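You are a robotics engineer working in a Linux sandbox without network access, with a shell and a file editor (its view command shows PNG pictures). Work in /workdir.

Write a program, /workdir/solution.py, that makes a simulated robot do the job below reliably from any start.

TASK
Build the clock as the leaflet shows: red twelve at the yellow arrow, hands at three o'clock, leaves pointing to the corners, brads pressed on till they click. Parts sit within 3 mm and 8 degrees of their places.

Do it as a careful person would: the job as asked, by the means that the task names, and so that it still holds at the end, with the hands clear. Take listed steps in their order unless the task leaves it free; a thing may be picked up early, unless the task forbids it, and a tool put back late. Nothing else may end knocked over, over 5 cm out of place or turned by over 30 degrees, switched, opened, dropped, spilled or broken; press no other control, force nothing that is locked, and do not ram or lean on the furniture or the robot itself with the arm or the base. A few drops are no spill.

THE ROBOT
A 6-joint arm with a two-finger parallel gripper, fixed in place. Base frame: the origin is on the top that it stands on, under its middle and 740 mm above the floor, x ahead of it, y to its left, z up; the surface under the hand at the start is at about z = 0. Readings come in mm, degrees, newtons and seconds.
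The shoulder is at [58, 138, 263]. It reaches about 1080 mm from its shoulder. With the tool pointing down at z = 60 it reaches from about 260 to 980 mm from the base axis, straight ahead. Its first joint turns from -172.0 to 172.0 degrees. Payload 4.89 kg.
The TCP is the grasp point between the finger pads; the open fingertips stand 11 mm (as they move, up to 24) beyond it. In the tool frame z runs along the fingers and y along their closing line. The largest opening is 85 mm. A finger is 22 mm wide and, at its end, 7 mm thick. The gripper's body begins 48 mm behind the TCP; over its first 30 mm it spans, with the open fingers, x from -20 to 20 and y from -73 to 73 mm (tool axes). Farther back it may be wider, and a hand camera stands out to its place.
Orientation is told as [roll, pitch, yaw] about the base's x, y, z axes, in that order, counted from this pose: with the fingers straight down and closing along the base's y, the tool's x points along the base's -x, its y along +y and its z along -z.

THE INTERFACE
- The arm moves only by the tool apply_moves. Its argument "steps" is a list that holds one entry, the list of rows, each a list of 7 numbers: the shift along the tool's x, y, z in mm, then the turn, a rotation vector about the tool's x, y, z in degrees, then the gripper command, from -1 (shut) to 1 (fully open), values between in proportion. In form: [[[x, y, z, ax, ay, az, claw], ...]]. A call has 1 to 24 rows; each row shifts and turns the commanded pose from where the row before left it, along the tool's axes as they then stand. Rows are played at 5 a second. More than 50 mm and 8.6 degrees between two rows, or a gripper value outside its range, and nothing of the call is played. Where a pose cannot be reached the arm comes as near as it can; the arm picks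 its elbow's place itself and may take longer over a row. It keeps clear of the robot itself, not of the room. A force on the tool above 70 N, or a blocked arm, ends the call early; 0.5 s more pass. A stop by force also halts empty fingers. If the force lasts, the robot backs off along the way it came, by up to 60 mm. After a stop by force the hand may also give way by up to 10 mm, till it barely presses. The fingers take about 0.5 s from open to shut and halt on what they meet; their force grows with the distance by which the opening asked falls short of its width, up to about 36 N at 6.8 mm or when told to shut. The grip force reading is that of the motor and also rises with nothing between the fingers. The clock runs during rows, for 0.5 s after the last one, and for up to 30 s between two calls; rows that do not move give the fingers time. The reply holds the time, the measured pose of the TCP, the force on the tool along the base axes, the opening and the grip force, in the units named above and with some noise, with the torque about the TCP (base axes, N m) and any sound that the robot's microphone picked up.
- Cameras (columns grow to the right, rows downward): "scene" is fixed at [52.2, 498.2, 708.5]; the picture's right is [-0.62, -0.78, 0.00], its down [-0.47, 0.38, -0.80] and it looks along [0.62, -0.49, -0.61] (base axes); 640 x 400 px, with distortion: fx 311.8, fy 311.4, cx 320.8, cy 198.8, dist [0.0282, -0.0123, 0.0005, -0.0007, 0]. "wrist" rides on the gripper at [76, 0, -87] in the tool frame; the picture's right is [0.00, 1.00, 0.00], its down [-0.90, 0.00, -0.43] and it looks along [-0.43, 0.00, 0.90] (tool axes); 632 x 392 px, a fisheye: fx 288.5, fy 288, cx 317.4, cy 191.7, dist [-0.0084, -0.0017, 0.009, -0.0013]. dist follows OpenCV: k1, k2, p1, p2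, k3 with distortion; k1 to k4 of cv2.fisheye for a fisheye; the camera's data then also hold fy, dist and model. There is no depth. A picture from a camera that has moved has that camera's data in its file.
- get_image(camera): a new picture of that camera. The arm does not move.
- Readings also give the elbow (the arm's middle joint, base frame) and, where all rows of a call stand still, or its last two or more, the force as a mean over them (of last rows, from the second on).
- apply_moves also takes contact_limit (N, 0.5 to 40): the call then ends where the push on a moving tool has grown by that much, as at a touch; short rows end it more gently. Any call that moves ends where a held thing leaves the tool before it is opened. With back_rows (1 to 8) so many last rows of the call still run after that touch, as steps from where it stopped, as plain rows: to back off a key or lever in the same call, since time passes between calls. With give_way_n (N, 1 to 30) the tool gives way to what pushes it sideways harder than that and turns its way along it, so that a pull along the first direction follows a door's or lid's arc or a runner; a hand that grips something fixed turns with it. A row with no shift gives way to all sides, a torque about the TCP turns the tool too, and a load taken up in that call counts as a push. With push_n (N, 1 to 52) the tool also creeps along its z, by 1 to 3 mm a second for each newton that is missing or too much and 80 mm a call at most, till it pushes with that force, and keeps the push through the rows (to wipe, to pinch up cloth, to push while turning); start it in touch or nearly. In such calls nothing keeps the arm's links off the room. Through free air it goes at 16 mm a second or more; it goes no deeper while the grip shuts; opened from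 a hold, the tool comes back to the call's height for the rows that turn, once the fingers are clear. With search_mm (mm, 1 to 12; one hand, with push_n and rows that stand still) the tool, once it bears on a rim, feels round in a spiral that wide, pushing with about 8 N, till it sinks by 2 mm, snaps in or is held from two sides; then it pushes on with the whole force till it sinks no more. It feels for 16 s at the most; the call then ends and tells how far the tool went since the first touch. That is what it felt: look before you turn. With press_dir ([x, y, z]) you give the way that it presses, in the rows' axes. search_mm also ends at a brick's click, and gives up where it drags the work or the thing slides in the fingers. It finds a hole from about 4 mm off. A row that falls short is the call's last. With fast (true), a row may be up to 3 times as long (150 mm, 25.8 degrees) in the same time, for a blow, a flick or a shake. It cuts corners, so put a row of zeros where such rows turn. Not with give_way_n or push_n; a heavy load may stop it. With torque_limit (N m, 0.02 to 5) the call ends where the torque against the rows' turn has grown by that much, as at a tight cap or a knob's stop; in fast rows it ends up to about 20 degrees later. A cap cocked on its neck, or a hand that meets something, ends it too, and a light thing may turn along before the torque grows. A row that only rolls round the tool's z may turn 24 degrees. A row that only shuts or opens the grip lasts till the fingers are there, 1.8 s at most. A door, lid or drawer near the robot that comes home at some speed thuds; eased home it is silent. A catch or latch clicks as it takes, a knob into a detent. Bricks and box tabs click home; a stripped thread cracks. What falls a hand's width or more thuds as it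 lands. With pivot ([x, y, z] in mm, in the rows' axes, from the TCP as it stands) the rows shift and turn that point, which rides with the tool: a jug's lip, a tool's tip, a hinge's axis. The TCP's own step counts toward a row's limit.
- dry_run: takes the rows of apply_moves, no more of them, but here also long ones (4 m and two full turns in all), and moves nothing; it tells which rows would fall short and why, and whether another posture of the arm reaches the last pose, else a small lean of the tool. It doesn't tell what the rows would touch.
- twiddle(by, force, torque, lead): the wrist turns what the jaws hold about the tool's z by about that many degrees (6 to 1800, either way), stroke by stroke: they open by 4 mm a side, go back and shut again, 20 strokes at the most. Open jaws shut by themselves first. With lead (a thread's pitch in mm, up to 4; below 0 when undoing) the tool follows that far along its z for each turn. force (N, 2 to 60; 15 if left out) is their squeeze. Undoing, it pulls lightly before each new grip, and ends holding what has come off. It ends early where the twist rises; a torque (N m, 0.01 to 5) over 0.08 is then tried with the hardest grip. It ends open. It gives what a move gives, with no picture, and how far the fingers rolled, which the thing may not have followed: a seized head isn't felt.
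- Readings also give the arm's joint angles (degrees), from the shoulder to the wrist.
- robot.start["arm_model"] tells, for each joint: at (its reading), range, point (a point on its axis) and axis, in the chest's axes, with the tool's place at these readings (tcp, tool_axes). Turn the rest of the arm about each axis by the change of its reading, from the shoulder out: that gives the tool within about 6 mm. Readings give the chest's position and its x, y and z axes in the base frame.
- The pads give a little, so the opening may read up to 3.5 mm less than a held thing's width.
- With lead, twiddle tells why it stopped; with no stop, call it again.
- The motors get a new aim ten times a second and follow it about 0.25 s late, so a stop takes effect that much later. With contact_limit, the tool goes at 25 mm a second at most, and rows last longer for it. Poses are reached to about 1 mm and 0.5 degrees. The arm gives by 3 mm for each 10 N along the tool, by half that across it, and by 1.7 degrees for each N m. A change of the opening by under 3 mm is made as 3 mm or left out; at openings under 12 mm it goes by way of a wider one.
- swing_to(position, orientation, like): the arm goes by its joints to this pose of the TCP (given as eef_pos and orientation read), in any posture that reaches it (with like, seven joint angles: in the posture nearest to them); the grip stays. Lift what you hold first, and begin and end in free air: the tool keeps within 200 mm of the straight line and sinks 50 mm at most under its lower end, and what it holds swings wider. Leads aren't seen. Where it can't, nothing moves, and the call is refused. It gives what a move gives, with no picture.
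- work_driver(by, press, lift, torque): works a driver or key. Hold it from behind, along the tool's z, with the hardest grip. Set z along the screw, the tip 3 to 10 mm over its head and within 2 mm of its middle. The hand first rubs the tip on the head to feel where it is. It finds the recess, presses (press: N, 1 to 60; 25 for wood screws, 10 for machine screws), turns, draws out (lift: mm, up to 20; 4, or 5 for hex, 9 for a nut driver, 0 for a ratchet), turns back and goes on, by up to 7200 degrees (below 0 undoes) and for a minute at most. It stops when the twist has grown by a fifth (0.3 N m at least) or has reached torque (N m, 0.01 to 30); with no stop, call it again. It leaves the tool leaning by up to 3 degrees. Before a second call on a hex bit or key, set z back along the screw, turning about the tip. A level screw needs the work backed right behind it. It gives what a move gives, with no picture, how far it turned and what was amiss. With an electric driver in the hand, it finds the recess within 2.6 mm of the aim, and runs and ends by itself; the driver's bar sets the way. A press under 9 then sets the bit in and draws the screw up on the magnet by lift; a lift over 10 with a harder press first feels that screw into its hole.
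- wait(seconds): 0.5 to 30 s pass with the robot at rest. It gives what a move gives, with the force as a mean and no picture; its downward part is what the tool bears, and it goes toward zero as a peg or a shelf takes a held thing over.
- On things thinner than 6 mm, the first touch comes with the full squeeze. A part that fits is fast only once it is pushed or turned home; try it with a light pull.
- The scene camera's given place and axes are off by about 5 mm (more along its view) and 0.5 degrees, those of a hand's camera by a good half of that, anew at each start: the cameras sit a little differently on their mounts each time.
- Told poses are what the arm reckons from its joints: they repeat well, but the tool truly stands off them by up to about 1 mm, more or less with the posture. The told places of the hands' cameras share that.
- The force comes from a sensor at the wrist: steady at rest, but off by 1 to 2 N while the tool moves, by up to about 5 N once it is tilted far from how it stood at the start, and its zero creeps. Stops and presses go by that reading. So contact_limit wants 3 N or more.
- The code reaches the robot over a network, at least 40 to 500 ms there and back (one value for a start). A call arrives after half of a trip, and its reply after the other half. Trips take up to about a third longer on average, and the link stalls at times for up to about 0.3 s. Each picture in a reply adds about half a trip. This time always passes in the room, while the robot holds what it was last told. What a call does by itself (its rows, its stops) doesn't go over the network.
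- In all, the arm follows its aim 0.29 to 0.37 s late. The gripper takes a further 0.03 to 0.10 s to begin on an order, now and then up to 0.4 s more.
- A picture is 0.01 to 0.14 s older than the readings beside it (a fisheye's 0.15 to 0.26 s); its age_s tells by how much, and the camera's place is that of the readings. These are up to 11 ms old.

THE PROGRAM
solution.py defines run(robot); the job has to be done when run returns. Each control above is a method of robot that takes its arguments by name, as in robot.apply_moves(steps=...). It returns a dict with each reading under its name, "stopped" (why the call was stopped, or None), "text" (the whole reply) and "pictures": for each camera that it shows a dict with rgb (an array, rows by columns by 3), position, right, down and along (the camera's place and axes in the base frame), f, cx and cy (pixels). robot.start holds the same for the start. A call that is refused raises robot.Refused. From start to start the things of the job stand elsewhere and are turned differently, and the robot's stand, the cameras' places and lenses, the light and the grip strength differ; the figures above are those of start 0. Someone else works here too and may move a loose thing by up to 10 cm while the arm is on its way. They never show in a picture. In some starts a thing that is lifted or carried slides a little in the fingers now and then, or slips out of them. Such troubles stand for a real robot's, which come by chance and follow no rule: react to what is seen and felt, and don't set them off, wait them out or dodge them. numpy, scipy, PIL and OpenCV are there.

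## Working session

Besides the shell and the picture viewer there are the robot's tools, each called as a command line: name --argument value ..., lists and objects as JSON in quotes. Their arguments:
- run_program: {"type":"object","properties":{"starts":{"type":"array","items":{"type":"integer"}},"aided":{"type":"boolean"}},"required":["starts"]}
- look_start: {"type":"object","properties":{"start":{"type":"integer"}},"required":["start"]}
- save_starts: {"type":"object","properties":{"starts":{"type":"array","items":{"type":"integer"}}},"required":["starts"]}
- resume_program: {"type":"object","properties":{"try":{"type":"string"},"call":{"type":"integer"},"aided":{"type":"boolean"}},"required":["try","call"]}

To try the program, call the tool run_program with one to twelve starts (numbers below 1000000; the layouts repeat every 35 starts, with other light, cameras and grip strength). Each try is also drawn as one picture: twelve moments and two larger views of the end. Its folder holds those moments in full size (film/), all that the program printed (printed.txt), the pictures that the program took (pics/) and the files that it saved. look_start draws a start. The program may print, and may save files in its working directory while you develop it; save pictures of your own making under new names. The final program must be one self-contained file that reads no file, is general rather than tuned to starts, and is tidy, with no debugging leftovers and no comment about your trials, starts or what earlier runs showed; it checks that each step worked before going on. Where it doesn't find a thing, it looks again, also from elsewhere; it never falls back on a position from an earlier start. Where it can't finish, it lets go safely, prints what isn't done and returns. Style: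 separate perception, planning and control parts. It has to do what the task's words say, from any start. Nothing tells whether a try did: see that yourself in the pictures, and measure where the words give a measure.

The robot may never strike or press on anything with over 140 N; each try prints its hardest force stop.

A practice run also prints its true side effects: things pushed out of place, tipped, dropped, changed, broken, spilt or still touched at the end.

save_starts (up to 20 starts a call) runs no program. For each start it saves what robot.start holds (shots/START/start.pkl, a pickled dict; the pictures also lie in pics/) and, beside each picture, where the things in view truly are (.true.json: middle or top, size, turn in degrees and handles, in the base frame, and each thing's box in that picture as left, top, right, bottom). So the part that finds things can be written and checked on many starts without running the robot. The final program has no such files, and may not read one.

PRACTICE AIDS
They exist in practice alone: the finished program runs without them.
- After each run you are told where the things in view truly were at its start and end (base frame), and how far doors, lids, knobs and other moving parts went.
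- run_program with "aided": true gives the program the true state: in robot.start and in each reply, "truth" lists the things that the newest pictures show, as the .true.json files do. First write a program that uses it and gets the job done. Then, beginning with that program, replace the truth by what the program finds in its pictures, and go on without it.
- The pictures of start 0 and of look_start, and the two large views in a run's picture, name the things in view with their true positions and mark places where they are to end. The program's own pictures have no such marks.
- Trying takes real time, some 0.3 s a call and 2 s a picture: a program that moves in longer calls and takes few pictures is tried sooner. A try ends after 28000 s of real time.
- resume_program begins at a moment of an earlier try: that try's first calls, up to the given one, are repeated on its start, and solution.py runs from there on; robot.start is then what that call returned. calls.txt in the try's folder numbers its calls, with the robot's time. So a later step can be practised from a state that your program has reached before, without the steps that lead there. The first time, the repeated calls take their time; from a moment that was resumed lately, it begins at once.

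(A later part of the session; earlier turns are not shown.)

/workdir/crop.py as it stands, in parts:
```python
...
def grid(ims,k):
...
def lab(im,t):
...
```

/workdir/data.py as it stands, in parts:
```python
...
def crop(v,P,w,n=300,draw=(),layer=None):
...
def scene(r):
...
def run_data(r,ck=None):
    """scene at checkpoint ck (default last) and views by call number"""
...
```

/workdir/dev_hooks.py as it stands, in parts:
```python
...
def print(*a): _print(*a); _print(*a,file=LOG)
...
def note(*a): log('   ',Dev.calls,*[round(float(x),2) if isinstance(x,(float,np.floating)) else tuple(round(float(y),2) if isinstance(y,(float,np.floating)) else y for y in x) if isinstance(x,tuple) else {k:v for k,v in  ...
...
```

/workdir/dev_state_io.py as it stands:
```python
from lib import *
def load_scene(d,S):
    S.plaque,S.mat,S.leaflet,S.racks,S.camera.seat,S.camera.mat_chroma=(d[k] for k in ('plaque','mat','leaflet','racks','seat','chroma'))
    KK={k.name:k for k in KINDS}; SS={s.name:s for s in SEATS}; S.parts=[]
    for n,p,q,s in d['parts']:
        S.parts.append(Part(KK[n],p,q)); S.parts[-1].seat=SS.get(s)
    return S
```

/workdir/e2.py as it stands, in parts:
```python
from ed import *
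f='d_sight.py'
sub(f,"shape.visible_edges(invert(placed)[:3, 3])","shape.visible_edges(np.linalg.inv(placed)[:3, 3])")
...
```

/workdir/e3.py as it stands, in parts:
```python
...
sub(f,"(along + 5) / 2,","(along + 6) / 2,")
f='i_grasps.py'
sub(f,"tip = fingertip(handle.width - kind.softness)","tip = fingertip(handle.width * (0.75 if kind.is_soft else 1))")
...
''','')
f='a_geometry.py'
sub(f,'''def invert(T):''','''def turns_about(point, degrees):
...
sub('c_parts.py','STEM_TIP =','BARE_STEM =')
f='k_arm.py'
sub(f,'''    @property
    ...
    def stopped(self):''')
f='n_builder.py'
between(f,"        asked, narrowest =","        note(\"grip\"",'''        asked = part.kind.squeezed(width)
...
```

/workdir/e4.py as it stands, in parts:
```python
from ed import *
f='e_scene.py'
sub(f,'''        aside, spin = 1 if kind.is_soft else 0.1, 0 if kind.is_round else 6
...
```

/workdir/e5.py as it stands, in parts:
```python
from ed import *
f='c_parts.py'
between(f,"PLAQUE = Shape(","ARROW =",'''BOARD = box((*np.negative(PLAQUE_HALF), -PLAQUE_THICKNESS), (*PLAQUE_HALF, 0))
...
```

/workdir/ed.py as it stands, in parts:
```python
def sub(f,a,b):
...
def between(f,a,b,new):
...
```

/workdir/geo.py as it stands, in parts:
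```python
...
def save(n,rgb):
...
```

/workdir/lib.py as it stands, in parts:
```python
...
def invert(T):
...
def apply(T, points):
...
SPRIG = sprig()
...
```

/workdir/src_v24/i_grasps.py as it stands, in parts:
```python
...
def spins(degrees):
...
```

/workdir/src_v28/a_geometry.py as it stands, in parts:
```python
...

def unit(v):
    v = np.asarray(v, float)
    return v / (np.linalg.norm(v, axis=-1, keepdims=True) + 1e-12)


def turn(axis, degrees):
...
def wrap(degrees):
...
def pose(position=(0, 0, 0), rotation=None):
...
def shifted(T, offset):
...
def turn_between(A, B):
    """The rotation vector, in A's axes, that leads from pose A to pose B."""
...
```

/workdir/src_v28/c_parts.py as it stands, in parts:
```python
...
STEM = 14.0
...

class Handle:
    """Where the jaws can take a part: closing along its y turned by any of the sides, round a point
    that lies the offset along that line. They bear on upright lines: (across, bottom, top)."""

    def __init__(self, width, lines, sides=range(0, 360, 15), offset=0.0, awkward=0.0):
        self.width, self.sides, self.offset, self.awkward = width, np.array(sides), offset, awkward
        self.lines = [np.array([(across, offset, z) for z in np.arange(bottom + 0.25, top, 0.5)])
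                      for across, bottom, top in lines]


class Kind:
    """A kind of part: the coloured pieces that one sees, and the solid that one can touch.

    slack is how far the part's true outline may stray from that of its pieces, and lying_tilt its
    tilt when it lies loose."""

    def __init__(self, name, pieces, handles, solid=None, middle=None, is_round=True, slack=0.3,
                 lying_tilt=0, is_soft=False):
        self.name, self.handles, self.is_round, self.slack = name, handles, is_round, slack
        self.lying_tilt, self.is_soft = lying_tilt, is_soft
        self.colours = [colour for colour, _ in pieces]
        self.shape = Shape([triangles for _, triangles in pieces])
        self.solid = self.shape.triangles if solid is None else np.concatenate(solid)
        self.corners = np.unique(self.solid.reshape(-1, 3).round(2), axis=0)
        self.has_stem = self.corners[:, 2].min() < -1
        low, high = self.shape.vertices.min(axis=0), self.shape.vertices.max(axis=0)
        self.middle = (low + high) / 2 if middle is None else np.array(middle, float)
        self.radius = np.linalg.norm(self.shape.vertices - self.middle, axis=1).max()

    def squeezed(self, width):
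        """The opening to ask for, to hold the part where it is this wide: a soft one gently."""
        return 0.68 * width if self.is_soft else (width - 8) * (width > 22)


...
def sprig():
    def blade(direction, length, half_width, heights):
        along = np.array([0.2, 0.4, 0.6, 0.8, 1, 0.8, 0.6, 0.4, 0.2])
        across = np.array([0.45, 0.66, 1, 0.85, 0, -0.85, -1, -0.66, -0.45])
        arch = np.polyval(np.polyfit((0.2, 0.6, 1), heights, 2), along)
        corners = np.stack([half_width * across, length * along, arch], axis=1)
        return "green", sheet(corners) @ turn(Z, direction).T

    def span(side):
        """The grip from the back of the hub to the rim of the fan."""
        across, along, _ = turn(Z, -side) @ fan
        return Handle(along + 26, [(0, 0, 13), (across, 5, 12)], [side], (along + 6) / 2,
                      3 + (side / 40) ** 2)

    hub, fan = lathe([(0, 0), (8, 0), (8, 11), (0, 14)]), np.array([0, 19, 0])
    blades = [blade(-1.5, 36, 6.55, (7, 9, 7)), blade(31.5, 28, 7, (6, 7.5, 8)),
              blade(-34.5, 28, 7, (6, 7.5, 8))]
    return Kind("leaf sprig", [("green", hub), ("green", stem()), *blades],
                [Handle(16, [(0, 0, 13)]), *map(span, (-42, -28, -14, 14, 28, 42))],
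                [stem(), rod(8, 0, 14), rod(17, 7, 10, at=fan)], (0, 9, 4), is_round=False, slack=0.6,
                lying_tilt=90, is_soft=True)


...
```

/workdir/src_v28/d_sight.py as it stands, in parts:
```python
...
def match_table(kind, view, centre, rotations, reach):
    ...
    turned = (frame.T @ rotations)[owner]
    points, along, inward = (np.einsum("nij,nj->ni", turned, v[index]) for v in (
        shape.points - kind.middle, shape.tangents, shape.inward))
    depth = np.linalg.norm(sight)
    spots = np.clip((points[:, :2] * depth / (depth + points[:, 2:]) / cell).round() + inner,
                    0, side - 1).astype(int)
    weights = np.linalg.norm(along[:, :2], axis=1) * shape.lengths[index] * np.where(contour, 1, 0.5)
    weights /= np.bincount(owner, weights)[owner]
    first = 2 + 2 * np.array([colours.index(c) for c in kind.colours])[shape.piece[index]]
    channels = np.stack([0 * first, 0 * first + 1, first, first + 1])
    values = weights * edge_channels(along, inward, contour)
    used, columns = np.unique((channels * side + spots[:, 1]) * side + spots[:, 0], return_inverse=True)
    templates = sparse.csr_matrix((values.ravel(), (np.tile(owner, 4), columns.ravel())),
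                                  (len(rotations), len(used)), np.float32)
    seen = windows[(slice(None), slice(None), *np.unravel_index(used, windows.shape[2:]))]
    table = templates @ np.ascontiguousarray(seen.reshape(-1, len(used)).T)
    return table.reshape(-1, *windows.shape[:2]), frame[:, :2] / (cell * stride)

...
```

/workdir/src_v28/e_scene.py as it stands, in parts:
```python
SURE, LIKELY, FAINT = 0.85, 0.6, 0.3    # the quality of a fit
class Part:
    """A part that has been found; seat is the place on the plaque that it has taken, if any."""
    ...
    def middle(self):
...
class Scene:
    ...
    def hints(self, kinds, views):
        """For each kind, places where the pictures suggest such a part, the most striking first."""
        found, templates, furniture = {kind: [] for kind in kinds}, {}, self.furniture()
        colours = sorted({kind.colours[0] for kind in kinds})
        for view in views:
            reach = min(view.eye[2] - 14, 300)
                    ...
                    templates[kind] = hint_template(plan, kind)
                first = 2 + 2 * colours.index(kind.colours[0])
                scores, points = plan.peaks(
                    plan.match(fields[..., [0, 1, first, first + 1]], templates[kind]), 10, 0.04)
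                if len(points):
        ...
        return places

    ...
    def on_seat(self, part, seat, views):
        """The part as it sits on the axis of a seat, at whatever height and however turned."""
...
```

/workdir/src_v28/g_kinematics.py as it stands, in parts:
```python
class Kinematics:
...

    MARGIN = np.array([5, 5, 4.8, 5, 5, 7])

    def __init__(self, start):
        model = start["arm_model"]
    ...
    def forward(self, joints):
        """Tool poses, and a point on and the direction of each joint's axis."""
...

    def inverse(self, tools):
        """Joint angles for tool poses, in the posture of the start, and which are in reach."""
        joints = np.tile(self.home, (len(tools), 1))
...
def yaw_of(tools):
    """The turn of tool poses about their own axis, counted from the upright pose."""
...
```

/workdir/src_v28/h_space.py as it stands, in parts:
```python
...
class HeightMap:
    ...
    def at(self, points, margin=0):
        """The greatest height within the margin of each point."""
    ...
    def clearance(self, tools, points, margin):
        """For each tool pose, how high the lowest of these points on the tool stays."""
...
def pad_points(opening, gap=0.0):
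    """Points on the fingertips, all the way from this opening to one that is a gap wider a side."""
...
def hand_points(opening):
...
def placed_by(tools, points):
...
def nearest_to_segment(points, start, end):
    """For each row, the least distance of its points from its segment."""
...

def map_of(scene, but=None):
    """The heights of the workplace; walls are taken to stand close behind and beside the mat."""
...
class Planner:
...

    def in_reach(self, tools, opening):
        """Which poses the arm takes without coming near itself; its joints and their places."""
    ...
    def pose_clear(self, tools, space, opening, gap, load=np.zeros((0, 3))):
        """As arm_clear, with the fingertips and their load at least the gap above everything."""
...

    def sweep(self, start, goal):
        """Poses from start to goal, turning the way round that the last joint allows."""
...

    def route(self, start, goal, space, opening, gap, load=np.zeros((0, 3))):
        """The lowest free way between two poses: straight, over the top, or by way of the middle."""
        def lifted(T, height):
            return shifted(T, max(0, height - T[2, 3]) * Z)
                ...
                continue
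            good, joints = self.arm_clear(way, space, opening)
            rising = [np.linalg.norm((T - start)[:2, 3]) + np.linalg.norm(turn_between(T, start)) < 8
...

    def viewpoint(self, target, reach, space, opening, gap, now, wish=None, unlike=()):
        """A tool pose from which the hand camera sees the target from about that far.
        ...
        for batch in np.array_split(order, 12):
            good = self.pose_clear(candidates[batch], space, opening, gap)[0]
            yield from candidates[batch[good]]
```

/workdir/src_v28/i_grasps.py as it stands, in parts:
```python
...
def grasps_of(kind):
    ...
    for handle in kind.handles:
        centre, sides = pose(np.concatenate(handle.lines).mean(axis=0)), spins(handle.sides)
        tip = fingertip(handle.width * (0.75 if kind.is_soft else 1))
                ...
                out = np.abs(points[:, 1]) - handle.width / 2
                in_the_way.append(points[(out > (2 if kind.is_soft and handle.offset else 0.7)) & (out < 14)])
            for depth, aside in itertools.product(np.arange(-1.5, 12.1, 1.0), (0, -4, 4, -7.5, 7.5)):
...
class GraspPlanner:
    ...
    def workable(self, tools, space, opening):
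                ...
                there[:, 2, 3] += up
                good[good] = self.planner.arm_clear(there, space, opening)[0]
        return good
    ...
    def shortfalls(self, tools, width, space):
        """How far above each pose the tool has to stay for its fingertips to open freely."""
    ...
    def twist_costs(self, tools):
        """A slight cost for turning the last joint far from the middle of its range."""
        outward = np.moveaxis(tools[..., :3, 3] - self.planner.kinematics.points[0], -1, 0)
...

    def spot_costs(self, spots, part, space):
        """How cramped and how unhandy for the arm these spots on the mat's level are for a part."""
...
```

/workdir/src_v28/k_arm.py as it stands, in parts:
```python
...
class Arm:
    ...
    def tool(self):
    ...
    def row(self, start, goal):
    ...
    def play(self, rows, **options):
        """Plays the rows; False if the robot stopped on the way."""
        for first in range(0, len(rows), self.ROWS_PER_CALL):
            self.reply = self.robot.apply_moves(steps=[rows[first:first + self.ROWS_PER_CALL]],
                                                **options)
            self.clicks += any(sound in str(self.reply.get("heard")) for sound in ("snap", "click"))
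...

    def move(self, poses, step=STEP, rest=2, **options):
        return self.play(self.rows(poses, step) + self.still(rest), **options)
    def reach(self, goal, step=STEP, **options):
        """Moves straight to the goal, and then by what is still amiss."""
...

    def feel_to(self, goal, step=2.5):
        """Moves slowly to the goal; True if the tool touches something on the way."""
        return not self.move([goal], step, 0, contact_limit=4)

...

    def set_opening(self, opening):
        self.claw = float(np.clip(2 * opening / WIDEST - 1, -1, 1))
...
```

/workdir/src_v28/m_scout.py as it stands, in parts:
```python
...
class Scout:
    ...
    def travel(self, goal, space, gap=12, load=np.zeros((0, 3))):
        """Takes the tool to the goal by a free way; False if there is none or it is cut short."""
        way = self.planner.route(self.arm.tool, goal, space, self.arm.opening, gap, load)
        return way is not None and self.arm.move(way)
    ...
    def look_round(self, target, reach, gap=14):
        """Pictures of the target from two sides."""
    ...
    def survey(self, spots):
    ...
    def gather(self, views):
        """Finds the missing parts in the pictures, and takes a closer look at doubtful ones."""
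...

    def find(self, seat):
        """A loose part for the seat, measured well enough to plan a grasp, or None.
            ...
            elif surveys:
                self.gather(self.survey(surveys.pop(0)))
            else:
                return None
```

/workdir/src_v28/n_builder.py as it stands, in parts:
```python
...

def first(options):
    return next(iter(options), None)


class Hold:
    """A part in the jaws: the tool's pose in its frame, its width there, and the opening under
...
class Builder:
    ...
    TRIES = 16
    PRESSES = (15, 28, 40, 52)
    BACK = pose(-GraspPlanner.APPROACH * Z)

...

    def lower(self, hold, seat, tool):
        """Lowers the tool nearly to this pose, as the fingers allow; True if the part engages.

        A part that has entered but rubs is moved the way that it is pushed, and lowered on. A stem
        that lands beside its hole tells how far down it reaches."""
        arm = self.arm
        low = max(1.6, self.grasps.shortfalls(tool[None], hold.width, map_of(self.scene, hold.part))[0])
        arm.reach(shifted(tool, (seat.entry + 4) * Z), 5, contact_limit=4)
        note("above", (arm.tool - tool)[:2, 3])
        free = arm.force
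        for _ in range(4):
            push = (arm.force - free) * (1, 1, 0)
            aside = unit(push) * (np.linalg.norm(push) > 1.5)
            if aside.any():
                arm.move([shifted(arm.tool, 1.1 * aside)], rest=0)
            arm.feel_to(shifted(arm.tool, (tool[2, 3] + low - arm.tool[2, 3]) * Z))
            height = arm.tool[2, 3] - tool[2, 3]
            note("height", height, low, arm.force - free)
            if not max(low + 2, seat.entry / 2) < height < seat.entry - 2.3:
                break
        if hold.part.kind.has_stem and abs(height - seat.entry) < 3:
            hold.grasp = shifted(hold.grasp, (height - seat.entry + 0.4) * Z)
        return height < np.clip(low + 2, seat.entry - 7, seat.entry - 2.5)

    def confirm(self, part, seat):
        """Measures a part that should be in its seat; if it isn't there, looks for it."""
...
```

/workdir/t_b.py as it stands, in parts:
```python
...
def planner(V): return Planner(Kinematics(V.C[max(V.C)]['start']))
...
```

```bash
cd /workdir && cat > e1.py <<'E'
from ed import *
# --- kinematics: twist estimate
sub('g_kinematics.py','''    def inverse(self, tools):
''','''    def twists(self, tools):
        """About how far the last joint is turned in these tool poses."""
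        wrists = tools[..., :3, 3] - self.WRIST * tools[..., :3, 2] - self.points[0]
        aside = (self.tool[:3, 3] - self.points[0]) @ self.axes[1]
        bearings = np.arctan2(wrists[..., 1], wrists[..., 0]) - np.arcsin(
            np.clip(aside / np.linalg.norm(wrists[..., :2], axis=-1), -1, 1))
        return wrap(np.degrees(bearings) - yaw_of(tools))

    def inverse(self, tools):
''')
sub('g_kinematics.py','''    MARGIN = np.array([5, 5, 4.8, 5, 5, 7])
''','''    MARGIN = np.array([5, 5, 4.8, 5, 5, 7])
    WRIST = 242.0    # how far behind the TCP the last two axes meet
''')
between('i_grasps.py','''        """A slight cost for turning the last joint''','''    def spot_costs''','''        """The cost of turning the last joint from the middle of its range, steep near its ends."""
        twists = np.abs(self.planner.kinematics.twists(tools))
        return (twists / 200) ** 2 + np.maximum(0, twists - 148) / 4

''')
# --- planner
between('h_space.py','''    def in_reach(self''','''    def sweep(self''','''    def postures(self, tools, space, opening):
        """For each pose the joints, whether the arm takes it without coming near itself, and
        whether its links and the hand's body stay clear of the workplace."""
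        joints, reached = self.kinematics.inverse(tools)
        _, points, axes = self.kinematics.forward(joints)
        hand = placed_by(tools, hand_points(opening))
        wrist = np.stack([tools[:, :3, 3] - length * tools[:, :3, 2]
                          for length in (170, 205, 245, 280)] + [points[:, 4]], axis=1)
        elbow = points[:, 2] + 131 * axes[:, 1]
        for start, end, room in ((points[:, 0], points[:, 1], 143), (points[:, 1], elbow, 135)):
            reached &= nearest_to_segment(hand, start, end) > 90
            reached &= nearest_to_segment(wrist, start, end) > room
        forearm = np.linspace(points[:, 3], points[:, 2], 6, axis=1)
        links = np.concatenate([forearm, wrist[:, [0, 2, 4]]], axis=1)
        room = (links[..., 2] - space.at(links, self.LINK_RADIUS)).min(axis=1)
        return joints, reached, (room > self.LINK_RADIUS) & hand_clear(tools, space, opening)

    def arm_clear(self, tools, space, opening):
        """Which poses are in reach with the hand's body and the arm's links clear."""
        good = hand_clear(tools, space, opening)
        if good.any():
            _, reached, clear = self.postures(tools[good], space, opening)
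            good[good] = reached & clear
        return good

''')
sub('h_space.py','''def map_of(scene''','''def hand_clear(tools, space, opening):
    return space.clearance(tools, hand_points(opening), 10) > 4


def map_of(scene''')
sub('h_space.py','''    def route(self, start, goal, space, opening, gap, load=np.zeros((0, 3))):
        """The lowest free way between two poses: straight, over the top, or by way of the middle."""
''','''    def routes(self, start, goal, space, opening, gap, load):
        """Yields free ways between two poses: straight, over the top, or by way of the middle.

        The arm may rise out of a tight spot, and work its way out of a strained posture."""
''')
between('h_space.py','''            good, joints = self.arm_clear(way''','''    def viewpoint''','''            poses = np.array([start, *way])
            joints, reached, clear = self.postures(poses, space, opening)
            reached |= ~np.logical_or.accumulate(reached)
            clear |= [np.linalg.norm((T - start)[:2, 3]) + np.linalg.norm(turn_between(T, start)) < 8
                      for T in poses]
            if (reached & clear).all() and np.abs(np.diff(joints, axis=0)).max() < 40:
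                yield way

''')
sub('h_space.py','''            good = self.pose_clear(candidates[batch], space, opening, gap)[0]
            yield from candidates[batch[good]]''','''            batch = batch[space.clearance(candidates[batch], pad_points(opening), 5) > gap]
            yield from candidates[batch[self.arm_clear(candidates[batch], space, opening)]]''')
sub('i_grasps.py','self.planner.arm_clear(there, space, opening)[0]','self.planner.arm_clear(there, space, opening)')
# --- arm
sub('k_arm.py','''    def move(self, poses''','''    def can_follow(self, poses):
        """Whether the robot itself finds all of these poses in reach, one after the other."""
        poses = poses[::-(len(poses) // self.ROWS_PER_CALL + 1)][::-1]
        rows = [[*self.row(a, b).tolist(), self.claw] for a, b in zip([self.tool, *poses], poses)]
        return "would fall short" not in self.robot.dry_run(steps=[rows])

    def move(self, poses''')
sub('k_arm.py','''    def feel_to(self, goal, step=2.5):''','''    def feel_to(self, goal, step=2.5, force=4):''')
sub('k_arm.py','''step, 0, contact_limit=4)''','''step, 0, contact_limit=force)''')
between('m_scout.py','''        way = self.planner.route(''','''    def set_opening''','''        ways = self.planner.routes(self.arm.tool, goal, space, self.arm.opening, gap, load)
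        way = first(filter(self.arm.can_follow, itertools.islice(ways, 12)))
        return way is not None and self.arm.move(way)

''')
between('n_builder.py','def first(options)','class Hold','')
sub('a_geometry.py','def unit(v):','''def first(options):
    return next(iter(options), None)


def unit(v):''')
sub('e_scene.py','''                first = 2 + 2 * colours.index(kind.colours[0])''','''                own = 2 + 2 * colours.index(kind.colours[0])''')
sub('e_scene.py','[0, 1, first, first + 1]','[0, 1, own, own + 1]')
sub('d_sight.py','''    first = 2 + 2 * np.array''','''    own = 2 + 2 * np.array''')
sub('d_sight.py','[0 * first, 0 * first + 1, first, first + 1]','[0 * own, 0 * own + 1, own, own + 1]')
sub('k_arm.py','''        for first in range(0, len(rows), self.ROWS_PER_CALL):
            self.reply = self.robot.apply_moves(steps=[rows[first:first + self.ROWS_PER_CALL]],
                                                **options)''','''        for k in range(0, len(rows), self.ROWS_PER_CALL):
            self.reply = self.robot.apply_moves(steps=[rows[k:k + self.ROWS_PER_CALL]], **options)''')
# --- lost part in its seat
sub('m_scout.py','''    def find(self, seat):''','''    def look_into(self, seat):
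        """Looks whether a missing part has dropped into its seat."""
        part = Part(seat.kind, self.scene.plaque @ seat.pose, 0)
        views = self.look_round(part.middle, 135 + part.kind.radius / 2)
        part = self.scene.on_seat(part, seat, views)
        if part.quality > SURE:
            part.close_views = views
            self.scene.parts.append(part)

    def find(self, seat):''')
sub('m_scout.py','''                self.gather(self.survey(surveys.pop(0)))
''','''                self.gather(self.survey(surveys.pop(0)))
                if surveys and all(part.kind is not kind or part.seat for part in scene.parts):
                    self.look_into(seat)
''')
# --- lowering
between('n_builder.py','''    def lower(self''','''    def confirm(self''','''    def lower(self, hold, seat, tool):
        """Lowers the tool nearly to this pose, as the fingers allow; True if the part engages.

        A part that touches on the way is pushed harder as long as it gets on; a soft one only once
        it has entered. A stem that lands beside its hole tells how far down it reaches."""
        arm, kind = self.arm, hold.part.kind
        low = max(1.6, self.grasps.shortfalls(tool[None], hold.width, map_of(self.scene, hold.part))[0])
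        arm.reach(shifted(tool, (seat.entry + 4) * Z), 5, contact_limit=4)
        note("above", (arm.tool - tool)[:2, 3])
        height = np.inf
        for force in self.PUSHES:
            arm.feel_to(shifted(arm.tool, (tool[2, 3] + low - arm.tool[2, 3]) * Z), force=force)
            before, height = height, arm.tool[2, 3] - tool[2, 3]
            note("height", height, low, arm.force)
            at_rim = abs(height - seat.entry - 0.4) < 2.7
            if height < max(low + 2, seat.entry / 2) or at_rim and (kind.is_soft or height > before - 0.4):
                break
        if kind.has_stem and at_rim:
            hold.grasp = shifted(hold.grasp, (height - seat.entry + 0.4) * Z)
        return height < np.clip(low + 2, seat.entry - 7, seat.entry - 2.5)

''')
sub('n_builder.py','''    PRESSES = (15, 28, 40, 52)
''','''    PUSHES, PRESSES = (4, 7, 10, 10, 10), (15, 28, 40, 52)
''')
E
python3 e1.py && ./build.sh && grep -n "pose_clear\|in_reach\|\.route(" src/*.py dev_*.py | head; cat build.sh; python3 miss.py 031_start0 031_start2 031_start4 031_start7 031_start8 031_start9 | cut -c1-220
```

```text
dev_collect.py:16:        w=P.route(arm.tool,G,S,85,25)
dev_head.py:16:        w=P.route(arm.tool,G,S,85,25)
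dev_orbit.py:16:        w=P.route(arm.tool,G,S,85,25)
#!/bin/bash
# usage: build.sh [extra dev file]   -> solution.py
cd /workdir
python3 - "$@" <<'P'
import glob,sys
parts=[open(f).read().strip('\n') for f in sorted(glob.glob('src/[a-z]_*.py'))]
lib='\n\n\n'.join(parts)+'\n'
open('lib.py','w').write(lib)
open('solution.py','w').write(lib+''.join('\n\n'+open(f).read() for f in sys.argv[1:]))
P
start0 197 hour hand h 20.65 19.95 10.85 | plq 0.76 [-0.02 0.14 0.25] | T:[1.8 -0.2 -1.5] yaw+0.9 tilt 11/12 |  | ab [-0.55 -0.05]
start0 391 upper red fl h 9.3 8.0 1.3 | plq 0.64 [0.16 0.16 0.39] | T:[0.2 0.3 0. ] yaw+0.0 tilt 0/0 | 0.93 [-0.51 0.21 -0.07] | ab [0.06 0.17]
start0 428 yellow flowe h 12.64 | plq 0.65 [0.22 0.16 0.27] | T:[0.9 -0.3 -0.7] yaw+0.0 tilt 2/0 | 0.92 [-0.12 0.2 -0.16] | ab [-0.08 -0.24]
start0 434 yellow flowe h 10.83 8.03 7.43 2.03 | plq 0.65 [-0.09 0.05 -0.06] | T:[0.9 -0.4 -0.7] yaw+0.0 tilt 3/0 | 0.92 [-0.5 0. -0.63] | ab [0.04 -0.26]
start0 515 upper leaves h 14.99 | plq 0.55 [0.52 0.62 0.19] | T:[0. -0.2 3.7] yaw+1.5 tilt 2/0 | 0.89 [0.16 -0.28 0.78] | ab [-0.34 0.14]
start0 520 upper leaves h 14.89 | plq 0.54 [-0.13 -0.31 -0.11] | T:[-0.2 -1.3 4.4] yaw+4.4 tilt 1/0 | 0.87 [0.21 0.23 0.78] | ab [-0.06 0.1 ]
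start0 526 upper leaves h 14.83 | plq 0.54 [0.21 0.4 -0.09] | T:[-0. -0.9 3.3] yaw+8.9 tilt 1/0 | 0.82 [0.17 0.24 0.58] | ab [-0.42 -0.27]
start0 531 upper leaves h 14.95 | plq 0.5 [-0.82 -0.27 -0.13] | T:[-0.4 -1.3 3.6] yaw+11.2 tilt 3/0 | 0.8 [0.2 0.24 0.78] | ab [-0.28 -0.37]
start0 616 lower leaves h 14.95 | plq 0.69 [-0.09 0.36 -0.14] | T:[0.7 0.9 1.6] yaw+0.6 tilt 0/0 |  | ab [-0.5 0.4]
start0 621 lower leaves h 11.9 | plq 0.69 [0.07 -0.14 0.31] | T:[3.1 0.6 -0.4] yaw+0.1 tilt 1/0 |  | ab [-0.69 -0.38]
start0 628 lower leaves h 11.35 10.05 9.35 8.35 | plq 0.69 [0.02 -0.32 0.05] | T:[2. 0.4 0.5] yaw-0.3 tilt 7/0 |  | ab [-0.68 0.78]
031_start0 clean 17
start2 235 minute hand h 13.82 | plq 0.68 [0.2 0.25 -0.12] | T:[0.2 -0.3 -0.4] yaw+0.2 tilt 0/0 |  | ab [-0.22 -0.33]
031_start2 clean 8
031_start4 clean 9
start7 91 bobbin for t h 29.76 | plq 0.81 [0.02 0.02 -0.07] | T:[-0.6 -0.9 -0.6] yaw+0.0 tilt 0/0 |  | ab [-0.06 0.01]
start7 96 bobbin for t h 11.03 | plq 0.82 [-0.24 0.03 0.13] | T:[-1.1 -0.7 -0.1] yaw+0.0 tilt 0/0 |  | ab [-0.12 0.29]
start7 131 teal gear h 10.34 9.44 8.54 | plq 0.85 [0.17 0.16 -0.07] | T:[-0.2 -0.8 0.6] yaw+0.0 tilt 0/0 |  | ab [0.38 -0.42]
start7 149 gold gear h 18.07 | plq 0.78 [-0.18 0.13 0.02] | T:[-0.9 -0.9 0.5] yaw+0.0 tilt 0/0 |  | ab [-0.18 0.36]
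start7 193 orange gear h 17.47 | plq 0.83 [-0.15 -0.19 0. ] | T:[-0.3 -0.6 0.7] yaw+0.0 tilt 0/0 |  | ab [0. -0.39]
start7 222 hour hand h 24.48 | plq 0.76 [0.1 -0.16 -0.4 ] | T:[-0.8 0.5 0.2] yaw+0.5 tilt 1/1 |  | ab [0.1 -0.34]
start7 229 hour hand h 15.04 13.34 1.94 | plq 0.77 [0.24 0.24 0.24] | T:[-1. 0.2 -0. ] yaw-0.2 tilt 1/0 |  | ab [-0.06 0.17]
start7 404 blue flower h 13.19 | plq 0.68 [0.16 -0.46 -0.14] | T:[-0.8 0.7 0. ] yaw+0.0 tilt 1/0 | 0.96 [0.01 -1. 0. ] | ab [0.06 -0.47]
start7 409 blue flower h 14.23 | plq 0.68 [-0.12 0.36 -0.07] | T:[-1.3 0.7 1.7] yaw+0.0 tilt 1/0 | 0.97 [-0.26 0.6 -0.03] | ab [-0.49 0.03]
start7 432 upper red fl h 15.24 | plq 0.83 [-0.35 0.54 0.29] | T:[-1.3 -0.7 0.5] yaw+0.0 tilt 0/0 | 0.93 [0.26 -0.6 0.04] | ab [0.05 -0.77]
start7 453 yellow flowe h 14.22 | plq 0.56 [0.01 -0.36 0.3 ] | T:[-1.5 0.3 0.9] yaw+0.0 tilt 1/0 | 0.91 [-0.26 0.2 -0.03] | ab [0.03 0.21]
start7 460 yellow flowe h 13.32 | plq 0.57 [-0.07 0.04 -0.15] | T:[-0.6 0.6 0.2] yaw+0.0 tilt 1/0 | 0.92 [-0.26 -0. -0.03] | ab [0.62 0.42]
start7 484 lower red fl h 18.45 | plq 0.56 [0.12 -0.33 -0.3 ] | T:[-1.8 -0.5 0.9] yaw+0.0 tilt 0/0 | 0.96 [0.52 -0.2 0.07] | ab [0.25 0.24]
031_start7 clean 18
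start8 83 bobbin for t h 28.9 | plq 0.8 [0.16 -0.02 -0.02] | T:[-0.9 -0.2 -0.2] yaw+0.0 tilt 0/0 |  | ab [-0.16 -0.16]
start8 88 bobbin for t h 13.33 | plq 0.77 [-0.16 -0.08 -0.03] | T:[-1. 0.3 0.2] yaw+0.0 tilt 0/0 |  | ab [0.08 0.11]
start8 436 upper leaves h 12.58 | plq 0.54 [-1.08 -0.15 0.01] | T:[2.1 -1.2 1.2] yaw+1.9 tilt 0/0 | 0.86 [2.35 -0.05 0.33] | ab [-0.19 0.48]
start8 441 upper leaves h 13.96 | plq 0.5 [0.04 0.21 -0.01] | T:[1.4 -1.9 2.7] yaw+0.3 tilt 3/0 | 0.86 [3.14 -0.16 0.45] | ab [0.05 0.04]
start8 447 upper leaves h 16.44 | plq 0.52 [-0.14 -0.03 -0.01] | T:[1.9 -1.7 2. ] yaw+0.5 tilt 5/0 | 0.87 [3.66 -0.23 0.53] | ab [0.05 0.21]
start8 452 upper leaves h 10.93 3.03 | plq 0.52 [0.11 0.19 0.09] | T:[3.9 -0.7 -0.9] yaw+1.1 tilt 5/0 | 0.89 [2.81 -0.87 0.41] | ab [-0.39 0.19]
start8 498 lower leaves h 12.75 | plq 0.44 [-0.44 -1.95 1.11] | T:[0.4 -0.4 0.2] yaw+1.9 tilt 1/0 | 0.86 [-0.08 0.01 -0.18] | ab [-0.41 0.64]
031_start8 clean 17
start9 430 yellow flowe h 10.53 2.53 | plq 0.54 [-0.48 -0.14 0.49] | T:[0.5 1.3 -0.3] yaw+0.0 tilt 0/0 | 0.96 [0.01 -1.2 -0. ] | ab [-0.07 -0.55]
031_start9 clean 19
```

```bash
cd /workdir && cat > e2.py <<'E'
from ed import *
between('c_parts.py','class Handle:','class Kind:','''class Handle:
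    """Where the jaws can take a part: closing along its y turned by any of the sides, round a point
    that lies the offset along that line. They bear on upright lines: (across, bottom, top).

    A handle that is taken endways closes along the part's z instead."""

    def __init__(self, width, lines, sides=range(0, 360, 15), offset=0.0, awkward=0.0, endways=False):
        self.width, self.offset, self.awkward = width, offset, awkward
        self.sides = spins(sides) @ pose(rotation=turn(X, 90 * endways))
        self.lines = [np.array([(across, offset, z) for z in np.arange(bottom + 0.25, top, 0.5)])
                      for across, bottom, top in lines]


''')
sub('i_grasps.py',', spins(handle.sides)',', handle.sides')
sub('c_parts.py','''                      3 + (side / 40) ** 2)''','''                      6 + (side / 40) ** 2)''')
sub('c_parts.py','''                [Handle(16, [(0, 0, 13)]), *map(span, (-42, -28, -14, 14, 28, 42))],''','''                [Handle(16, [(0, 0, 13)]), *map(span, (-42, -28, -14, 14, 28, 42)),
                 Handle(2 * STEM, [(0, -2, 2)], (0, 180), awkward=5, endways=True)],''')
sub('i_grasps.py','(2 if kind.is_soft and handle.offset else 0.7)','(2 if kind.is_soft and handle.offset else 0.7)')
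E
python3 e2.py && ./build.sh && OMP_NUM_THREADS=1 python3 t_b.py; grep -n "leaves\|leaf sprig" runs/031_start[0789]/log.txt | cut -c1-200 | head -70
```

```text
031_start7 21808 gap -0.9717118646036846
  w 16.0 none by tilt 0.5558988897345144
  w 28.0 970 fit 0 workable 0.0 roll 1.0 -2.8
  w 40.1 896 fit 0 workable 0.0 roll 11.0 -2.6
  w 42.8 1260 fit 0 workable 0.0 roll 3.0 0.2
  w 44.4 1670 fit 0 workable 0.0 roll 17.0 -5.4
  shoves 0 0.38362622261047363
031_start8 21808 gap -3.135250276362978
  w 16.0 16 fit 0 workable 0.0 roll 26.0 -9.9
  w 28.0 1030 fit 108 workable 84 roll 0.0 5.4
  w 40.1 330 fit 0 workable 0.0 roll 7.0 -8.0
  w 42.8 756 fit 0 workable 0.0 roll 21.0 -12.8
  w 44.4 none by tilt 34.57546762909972
  shoves 0 0.1027519702911377
031_start9 21808 gap -0.24757795304388175
  w 16.0 none by tilt 0.5536800180344651
  w 28.0 970 fit 386 workable 0 roll 1.0 4.8
  w 40.1 896 fit 0 workable 0.0 roll 11.0 -2.0
  w 42.8 1260 fit 2 workable 0 roll 3.0 1.6
  w 44.4 1670 fit 2 workable 0 roll 17.0 0.4
  shoves 0 0.3537278175354004
runs/031_start0/log.txt:326:== #480 upper leaves t=994 cpu=140
runs/031_start0/log.txt:327:    485 take leaf sprig [ 409.28 -308.      8.5 ] 89.41 w 42.78 5.5 tilt 35.59 53.84 tip [ 4.92 10.28  5.28] short 4.66
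runs/031_start0/log.txt:332:upper leaves: the jaws did not close on the part as planned
runs/031_start0/log.txt:333:    499 take leaf sprig [ 418.99 -298.2     8.36] 65.67 w 44.44 5.5 tilt 18.78 47.84 tip [ 4.37 11.5   4.44] short 4.79
runs/031_start0/log.txt:378:    549 take leaf sprig [453.15 -40.43  29.37] 0.0 w 16.0 5.5 tilt 0.0 0.16 tip [-0.   -7.5   2.02] short 0.0
runs/031_start0/log.txt:386:== #559 lower leaves t=1164 cpu=155
runs/031_start0/log.txt:387:    565 take leaf sprig [248.33  90.12  13.92] 170.91 w 16.0 4.0 tilt 32.94 48.0 tip [0.   4.63 5.67] short 0.0
runs/031_start0/log.txt:392:    588 take leaf sprig [553.15 295.05  16.69] 66.16 w 44.44 5.5 tilt 13.6 53.96 tip [ 8.91 10.37 10.84] short 0.0
runs/031_start0/log.txt:396:lower leaves: the jaws did not close on the part as planned
runs/031_start0/log.txt:397:    603 take leaf sprig [556.45 297.2   16.23] 68.04 w 44.44 4.0 tilt 16.07 53.96 tip [ 8.91 10.37 10.84] short 0.0
runs/031_start0/log.txt:434:    648 take leaf sprig [348.29  64.56  28.86] 0.0 w 16.0 5.5 tilt 0.0 0.16 tip [-0.   -7.5   2.02] short 0.0
runs/031_start0/log.txt:456:    668 audit upper leaves T:[-1.2  1.1 -1. ] yaw-0.5 tilt 0/0
runs/031_start0/log.txt:463:    672 audit lower leaves T:[ 0.8  0.6 -1.1] yaw-0.3 tilt 0/0
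runs/031_start7/log.txt:378:== #494 upper leaves t=880 cpu=128
runs/031_start7/log.txt:379:    501 take leaf sprig [ 184.47 -184.82   25.83] 0.0 w 42.78 5.5 tilt 18.0 17.96 tip [-1.97 11.85  5.04] short 0.0
runs/031_start7/log.txt:384:upper leaves: the jaws did not close on the part as planned
runs/031_start7/log.txt:385:    515 take leaf sprig [ 183.58 -187.46   25.55] 0.0 w 40.12 5.5 tilt 18.0 17.93 tip [ 0.17 13.69  5.26] short 0.0
runs/031_start7/log.txt:399:== #533 lower leaves t=964 cpu=140
runs/031_start7/log.txt:400:lower leaves: there is no way to grip the part
runs/031_start7/log.txt:401:lower leaves: there is no way to grip the part
runs/031_start7/log.txt:402:lower leaves: there is no way to grip the part
runs/031_start7/log.txt:403:lower leaves: there is no way to grip the part
runs/031_start7/log.txt:404:lower leaves: there is no way to grip the part
runs/031_start7/log.txt:405:lower leaves: there is no way to grip the part
runs/031_start7/log.txt:406:lower leaves: there is no way to grip the part
runs/031_start7/log.txt:407:lower leaves: there is no way to grip the part
runs/031_start7/log.txt:408:lower leaves: there is no way to grip the part
runs/031_start7/log.txt:409:lower leaves: there is no way to grip the part
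runs/031_start7/log.txt:410:lower leaves: there is no way to grip the part
runs/031_start7/log.txt:411:lower leaves: there is no way to grip the part
runs/031_start7/log.txt:412:lower leaves: there is no way to grip the part
runs/031_start7/log.txt:413:lower leaves: there is no way to grip the part
runs/031_start7/log.txt:414:lower leaves: there is no way to grip the part
runs/031_start7/log.txt:415:lower leaves: there is no way to grip the part
runs/031_start7/log.txt:416:FAILED the lower leaves could not be put in place
runs/031_start8/log.txt:301:== #415 upper leaves t=684 cpu=110
runs/031_start8/log.txt:302:    420 take leaf sprig [ 218.68 -149.44   26.6 ] 0.0 w 44.44 5.5 tilt 18.0 18.01 tip [-0.76 12.4   5.17] short 0.0
runs/031_start8/log.txt:339:    457 take leaf sprig [453.75 -41.56  28.39] 0.0 w 16.0 5.5 tilt 0.0 0.06 tip [-0.   -7.5   3.02] short 0.0
runs/031_start8/log.txt:347:    466 take leaf sprig [453.11 -41.75  29.37] 0.0 w 16.0 5.5 tilt 0.0 0.06 tip [-0.   -7.5   1.02] short 0.0
runs/031_start8/log.txt:355:== #476 lower leaves t=780 cpu=118
runs/031_start8/log.txt:356:    481 take leaf sprig [ 267.68 -271.06   16.21] 89.34 w 42.78 5.5 tilt 53.38 35.94 tip [ 2.98 11.31 -0.22] short 7.63
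runs/031_start8/log.txt:373:lower leaves: the part is not in its seat
runs/031_start8/log.txt:374:lower leaves: there is no way to grip the part
runs/031_start8/log.txt:375:lower leaves: there is no way to grip the part
runs/031_start8/log.txt:376:lower leaves: there is no way to grip the part
runs/031_start8/log.txt:377:lower leaves: there is no way to grip the part
runs/031_start8/log.txt:378:lower leaves: there is no way to grip the part
runs/031_start8/log.txt:379:lower leaves: there is no way to grip the part
runs/031_start8/log.txt:380:lower leaves: there is no way to grip the part
runs/031_start8/log.txt:381:lower leaves: there is no way to grip the part
runs/031_start8/log.txt:382:lower leaves: there is no way to grip the part
runs/031_start8/log.txt:383:lower leaves: there is no way to grip the part
runs/031_start8/log.txt:384:lower leaves: there is no way to grip the part
runs/031_start8/log.txt:385:lower leaves: there is no way to grip the part
runs/031_start8/log.txt:386:lower leaves: there is no way to grip the part
runs/031_start8/log.txt:387:lower leaves: there is no way to grip the part
runs/031_start8/log.txt:388:lower leaves: there is no way to grip the part
runs/031_start8/log.txt:389:FAILED the lower leaves could not be put in place
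runs/031_start9/log.txt:313:== #479 upper leaves t=950 cpu=122
runs/031_start9/log.txt:314:    485 take leaf sprig [ 255.49 -113.99   26.5 ] 0.0 w 44.44 5.5 tilt 18.0 18.0 tip [-0.76 12.4   5.17] short 0.0
runs/031_start9/log.txt:329:== #503 lower leaves t=1004 cpu=130
runs/031_start9/log.txt:330:lower leaves: there is no way to grip the part
runs/031_start9/log.txt:331:lower leaves: there is no way to grip the part
runs/031_start9/log.txt:332:lower leaves: there is no way to grip the part
runs/031_start9/log.txt:333:lower leaves: there is no way to grip the part
runs/031_start9/log.txt:334:lower leaves: there is no way to grip the part
runs/031_start9/log.txt:335:lower leaves: there is no way to grip the part
runs/031_start9/log.txt:336:lower leaves: there is no way to grip the part
runs/031_start9/log.txt:337:lower leaves: there is no way to grip the part
runs/031_start9/log.txt:338:lower leaves: there is no way to grip the part
```

```bash
cd /workdir && cat > t_c.py <<'E'
import lib; lib.note=lambda *a:None
from data import *
ims=[]
for r in ('031_start7','031_start8','031_start9'):
    S,V=run_data(r); part=[p for p in S.parts if p.kind is SPRIG and p.seat is None][0]
    print(r,part.pose[:3,3],part.pose[:3,1],part.pose[:3,2],'mat',apply(invert(S.mat),part.pose[:3,3]),(S.mat[:3,:3].T@part.pose[:3,:3]).T[1:],'leaflet',apply(invert(S.leaflet),part.pose[:3,3]))
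    for n in V.numbers[-2:]:
        ims.append(lab(crop(V[n],part.middle,130,330,[(SPRIG,part.pose)]),f'{r} {n}'))
save('v/x.png',grid(ims[::2]+ims[1::2],3))
E
OMP_NUM_THREADS=1 python3 t_c.py; python3 tl.py | cut -c1-230
```

```text
031_start7 [ 375.44 -320.36    7.06] [-0.08 -0.86  0.51] [-0.99  0.11  0.02] mat [311.46 186.49  -0.94] [[ 0.66  0.55  0.51]
 [ 0.63 -0.78  0.02]] leaflet [311.93  13.45   7.06]
031_start8 [350.03  38.81  36.1 ] [-0.46  0.48 -0.75] [-0.72 -0.69  0.01] mat [123.95 -85.28  28.1 ] [[-0.01 -0.66 -0.75]
 [ 1.   -0.02  0.01]] leaflet [ 123.99 -258.55   36.1 ]
031_start9 [ 500.88 -224.6     8.13] [-0.35  0.79  0.51] [ 0.91  0.42 -0.02] mat [254.8  207.32   0.13] [[-0.31 -0.81  0.51]
 [-0.94  0.34 -0.02]] leaflet [254.53  33.8    8.13]
0 16 plq [477.0, 88.0, 35.0] -135.0 eef [498.6, 141.0, 279.6] [-0.1, -0.1, 0.0] chest [0.2, 0.0, 262.8] cam [ 52.2 498.2 708.5] 288.5
      [('orangege', 9, -1.0), ('bluefl', 55, -8.0), ('greensp', 172, -4.0), ('greensp', 90, -11.0)]
1 16 plq [442.0, 53.0, 35.0] -135.0 eef [501.6, -118.8, 293.2] [0.0, 0.1, 0.0] chest [-0.0, -0.1, 263.3] cam [401.  497.5 707.6] 288.5
      [('orangege', 12, 0.0), ('whitege', 14, -1.0), ('greensp', 90, -11.0)]
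2 16 plq [442.0, 53.0, 35.0] -135.0 eef [515.0, -177.8, 333.9] [0.0, 0.0, 0.0] chest [-0.1, 0.1, 263.0] cam [400.8 497.6 708.2] 288.5
      [('orangege', 9, -1.0)]
3 16 plq [443.0, 61.0, 35.0] -134.0 eef [567.8, 288.9, 353.0] [0.0, 0.0, -0.1] chest [0.1, -0.2, 263.1] cam [222.4 647.8 548.5] 288.5
      []
4 16 plq [442.0, 53.0, 35.0] -135.0 eef [635.4, 110.4, 274.0] [-0.1, 0.1, -0.1] chest [0.2, 0.0, 263.1] cam [221.5 497.5 548.1] 288.5
      [('whitege', 14, -2.0), ('greensp', 67, -8.0)]
5 16 plq [442.0, 53.0, 35.0] -135.0 eef [408.9, -383.2, 314.7] [0.0, 0.0, 0.0] chest [-0.1, -0.0, 263.0] cam [400.  497.4 548.3] 288.5
      [('woodenbo', 90, -3.0), ('redfl', 180, 0.0), ('greensp', 90, -4.0)]
6 16 plq [405.0, 60.0, 35.0] 134.0 eef [457.4, -408.1, 276.1] [0.0, 0.0, 0.0] chest [-0.1, 0.3, 263.0] cam [399.8 647.4 549.3] 288.5
      []
7 16 plq [442.0, 53.0, 35.0] -135.0 eef [397.3, 182.6, 275.0] [0.1, 0.0, 0.4] chest [-0.1, 0.1, 263.0] cam [  49.7 -497.9  707.3] 288.5
      [('greensp', 90, -11.0)]
8 16 plq [477.0, 88.0, 35.0] -135.0 eef [394.3, 411.5, 286.5] [0.0, 0.0, 0.0] chest [-0.0, 0.1, 262.9] cam [  52.9 -499.   548.8] 288.5
      [('greensp', 90, -4.0)]
9 16 plq [513.0, 124.0, 35.0] -135.0 eef [434.3, -125.9, 322.1] [0.0, -0.1, 0.0] chest [-0.0, 0.0, 263.2] cam [222.4 498.4 548.6] 288.5
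      [('orangege', 11, -2.0), ('redfl', 180, 0.0), ('greensp', 90, -11.0)]
10 16 plq [450.0, -275.0, 35.0] -180.0 eef [446.8, -122.3, 306.1] [0.0, 0.0, 0.0] chest [-0.0, 0.1, 262.9] cam [398.5 497.1 709.2] 288.5
      [('orangege', 13, -2.0), ('redfl', 65, -13.0), ('yellowfl', 180, 0.0), ('greensp', 90, -11.0)]
11 16 plq [477.0, 88.0, 35.0] -135.0 eef [522.2, -326.9, 342.0] [0.0, 0.0, 0.0] chest [-0.2, -0.2, 262.9] cam [  52.7 -500.   547.7] 288.5
      [('whitege', 14, 0.0), ('redfl', 55, -16.0), ('yellowfl', 55, -19.0)]
12 16 plq [442.0, 53.0, 35.0] -135.0 eef [566.1, -81.5, 293.3] [0.0, 0.0, 0.1] chest [0.2, 0.1, 263.0] cam [  52.1 -498.4  548.4] 288.5
      [('greensp', 90, -11.0)]
13 16 plq [442.0, 53.0, 35.0] -135.0 eef [411.1, 427.3, 285.5] [0.0, 0.0, 0.0] chest [-0.0, -0.1, 263.0] cam [  50.  -497.2  548.5] 288.5
      [('yellowfl', 38, -12.0), ('greensp', 172, -4.0)]
14 16 plq [442.0, 53.0, 35.0] -135.0 eef [411.1, 191.2, 262.0] [0.0, 0.0, -0.1] chest [-0.1, 0.1, 262.9] cam [  52.6 -499.7  707.6] 288.5
      [('orangege', 10, -2.0), ('bluefl', 55, -8.0), ('greensp', 90, -4.0)]
15 16 plq [449.0, 104.0, 35.0] 138.0 eef [617.8, 27.9, 257.0] [0.0, 0.0, 0.0] chest [0.0, -0.2, 262.8] cam [222.1 498.4 709.3] 288.5
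      [('redfl', 180, 0.0), ('redfl', 73, -11.0), ('greensp', 90, -11.0)]
16 16 plq [442.0, 53.0, 35.0] -135.0 eef [531.0, 73.0, 276.2] [0.0, 0.0, 0.0] chest [-0.1, -0.0, 262.8] cam [222.4 499.  708.4] 288.5
      [('greensp', 90, -10.0)]
17 16 plq [442.0, 53.0, 35.0] -135.0 eef [472.2, -293.9, 289.1] [0.0, 0.0, 0.0] chest [-0.1, -0.0, 263.0] cam [400.3 647.  548.9] 288.5
      [('greensp', 24, -15.0)]
18 16 plq [513.0, 124.0, 35.0] -135.0 eef [400.9, 352.1, 286.7] [0.0, 0.0, 0.0] chest [0.1, 0.1, 263.0] cam [  52.3 -498.3  548.6] 288.5
      [('greensp', 172, -4.0)]
19 16 plq [513.0, 124.0, 35.0] -135.0 eef [608.6, 199.0, 302.6] [0.0, 0.0, 0.0] chest [-0.1, -0.1, 262.9] cam [400.1 498.8 707.5] 288.5
      [('orangege', 14, -3.0), ('bluefl', 54, -5.0)]
20 16 plq [442.0, 53.0, 35.0] -135.0 eef [521.6, 17.6, 289.3] [0.0, 0.0, 0.0] chest [0.1, 0.1, 263.2] cam [222.6 648.1 708.5] 288.5
      [('whitege', 16, -1.0), ('greensp', 67, -7.0)]
21 16 plq [396.0, 8.0, 35.0] -135.0 eef [502.9, -246.1, 256.3] [0.0, 0.1, -0.3] chest [-0.1, 0.0, 263.0] cam [  51.5 -497.9  548.3] 288.5
      [('whitege', 15, -2.0), ('redfl', 180, 0.0), ('greensp', 85, -4.0)]
22 16 plq [442.0, 53.0, 35.0] -135.0 eef [389.4, -224.9, 256.5] [0.0, -0.1, -0.1] chest [0.1, 0.0, 263.2] cam [401. 498. 708.] 288.5
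      [('whitege', 23, -3.0), ('redfl', 54, -9.0), ('greensp', 90, -10.0)]
23 16 plq [450.0, -275.0, 35.0] -180.0 eef [80.2, -535.3, 252.6] [0.0, 0.0, 0.0] chest [0.0, -0.0, 262.9] cam [220.9 647.5 548.5] 288.5
      [('orangege', 9, -2.0), ('greensp', 90, -2.0)]
24 16 plq [446.0, -265.0, 35.0] -179.0 eef [261.3, -436.7, 334.7] [0.0, 0.0, 0.0] chest [0.2, -0.2, 263.0] cam [400.3 497.  708.9] 288.5
      [('orangege', 9, -2.0), ('greensp', 4, 5.0)]
25 16 plq [513.0, 124.0, 35.0] -135.0 eef [608.2, 49.7, 276.9] [0.0, 0.1, -0.1] chest [-0.1, 0.0, 262.9] cam [222.  498.3 708.3] 288.5
      []
26 16 plq [450.0, -275.0, 35.0] 180.0 eef [161.7, -552.7, 254.1] [0.0, 0.0, -0.1] chest [-0.1, -0.0, 263.1] cam [399.  496.9 709.2] 288.5
      [('orangege', 12, -3.0), ('greensp', 90, -11.0)]
27 16 plq [510.0, 128.0, 35.0] -135.0 eef [562.6, 64.0, 332.9] [0.0, 0.1, 0.0] chest [-0.1, 0.1, 262.9] cam [401.  647.3 547.9] 288.5
      [('greensp', 90, -11.0)]
28 16 plq [442.0, 53.0, 35.0] -135.0 eef [456.3, -292.7, 307.5] [0.0, 0.0, 0.0] chest [0.0, -0.1, 263.2] cam [400.6 497.3 548.5] 288.5
      [('yellowfl', 180, 0.0), ('bluefl', 54, -10.0), ('greensp', 40, -13.0)]
29 16 plq [400.0, 57.0, 35.0] -43.0 eef [491.1, 321.2, 299.7] [0.0, 0.2, 0.0] chest [0.2, -0.1, 262.9] cam [220.4 646.8 548.6] 288.5
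      [('woodenbo', 90, -3.0), ('redfl', 180, 0.0), ('greensp', 38, -15.0)]
30 16 plq [477.0, 88.0, 35.0] -135.0 eef [376.5, -263.1, 294.2] [0.1, 0.1, 0.0] chest [-0.0, 0.1, 262.7] cam [402.  497.7 548.8] 288.5
      [('greensp', 172, -5.0)]
31 16 plq [450.0, -275.0, 35.0] 180.0 eef [575.2, -60.8, 324.1] [0.1, 0.0, 0.0] chest [-0.0, 0.0, 263.1] cam [398.4 647.1 708.7] 288.5
      [('redfl', 180, 0.0), ('greensp', 4, 5.0)]
32 16 plq [444.0, 63.0, 35.0] -134.0 eef [545.3, 196.9, 279.4] [0.0, 0.0, 0.0] chest [0.1, -0.0, 263.0] cam [401.  497.7 548.3] 288.5
      [('woodenbo', 90, -3.0)]
33 16 plq [442.0, 53.0, 35.0] -135.0 eef [491.1, -224.6, 309.1] [-0.1, 0.0, 0.0] chest [0.0, -0.2, 262.9] cam [  51.1 -497.5  547.8] 288.5
      []
34 16 plq [450.0, -275.0, 35.0] -180.0 eef [359.4, -408.4, 325.3] [0.0, 0.1, 0.0] chest [0.0, 0.1, 263.0] cam [398.8 497.5 708.5] 288.5
      [('whitege', 14, -2.0), ('redfl', 66, -13.0), ('greensp', 90, -11.0)]
35 16 plq [477.0, 88.0, 35.0] -135.0 eef [640.0, -71.6, 321.5] [0.0, 0.0, 0.1] chest [-0.1, 0.1, 263.0] cam [401.9 498.5 708.2] 288.5
      [('orangege', 9, -1.0), ('bluefl', 55, -8.0), ('greensp', 172, -4.0), ('greensp', 90, -11.0)]
36 16 plq [442.0, 53.0, 35.0] -135.0 eef [374.0, -274.5, 301.0] [0.0, 0.0, 0.0] chest [-0.1, -0.1, 263.1] cam [401.1 497.5 547.9] 288.5
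      [('orangege', 12, 0.0), ('whitege', 14, -1.0), ('greensp', 90, -11.0)]
37 16 plq [442.0, 53.0, 35.0] -135.0 eef [546.8, -326.7, 299.7] [0.0, 0.0, 0.1] chest [0.0, 0.1, 263.0] cam [402.  497.6 549. ] 288.5
      [('orangege', 9, -1.0)]
38 16 plq [443.0, 61.0, 35.0] -134.0 eef [421.7, 403.0, 306.7] [0.0, 0.0, 0.0] chest [0.3, -0.2, 262.9] cam [  50.6 -497.9  707.4] 288.5
      []
39 16 plq [442.0, 53.0, 35.0] -135.0 eef [429.5, 398.2, 262.5] [0.0, 0.0, 0.0] chest [0.1, 0.0, 263.0] cam [  50.5 -497.6  707.4] 288.5
      [('whitege', 14, -2.0), ('greensp', 67, -8.0)]
```

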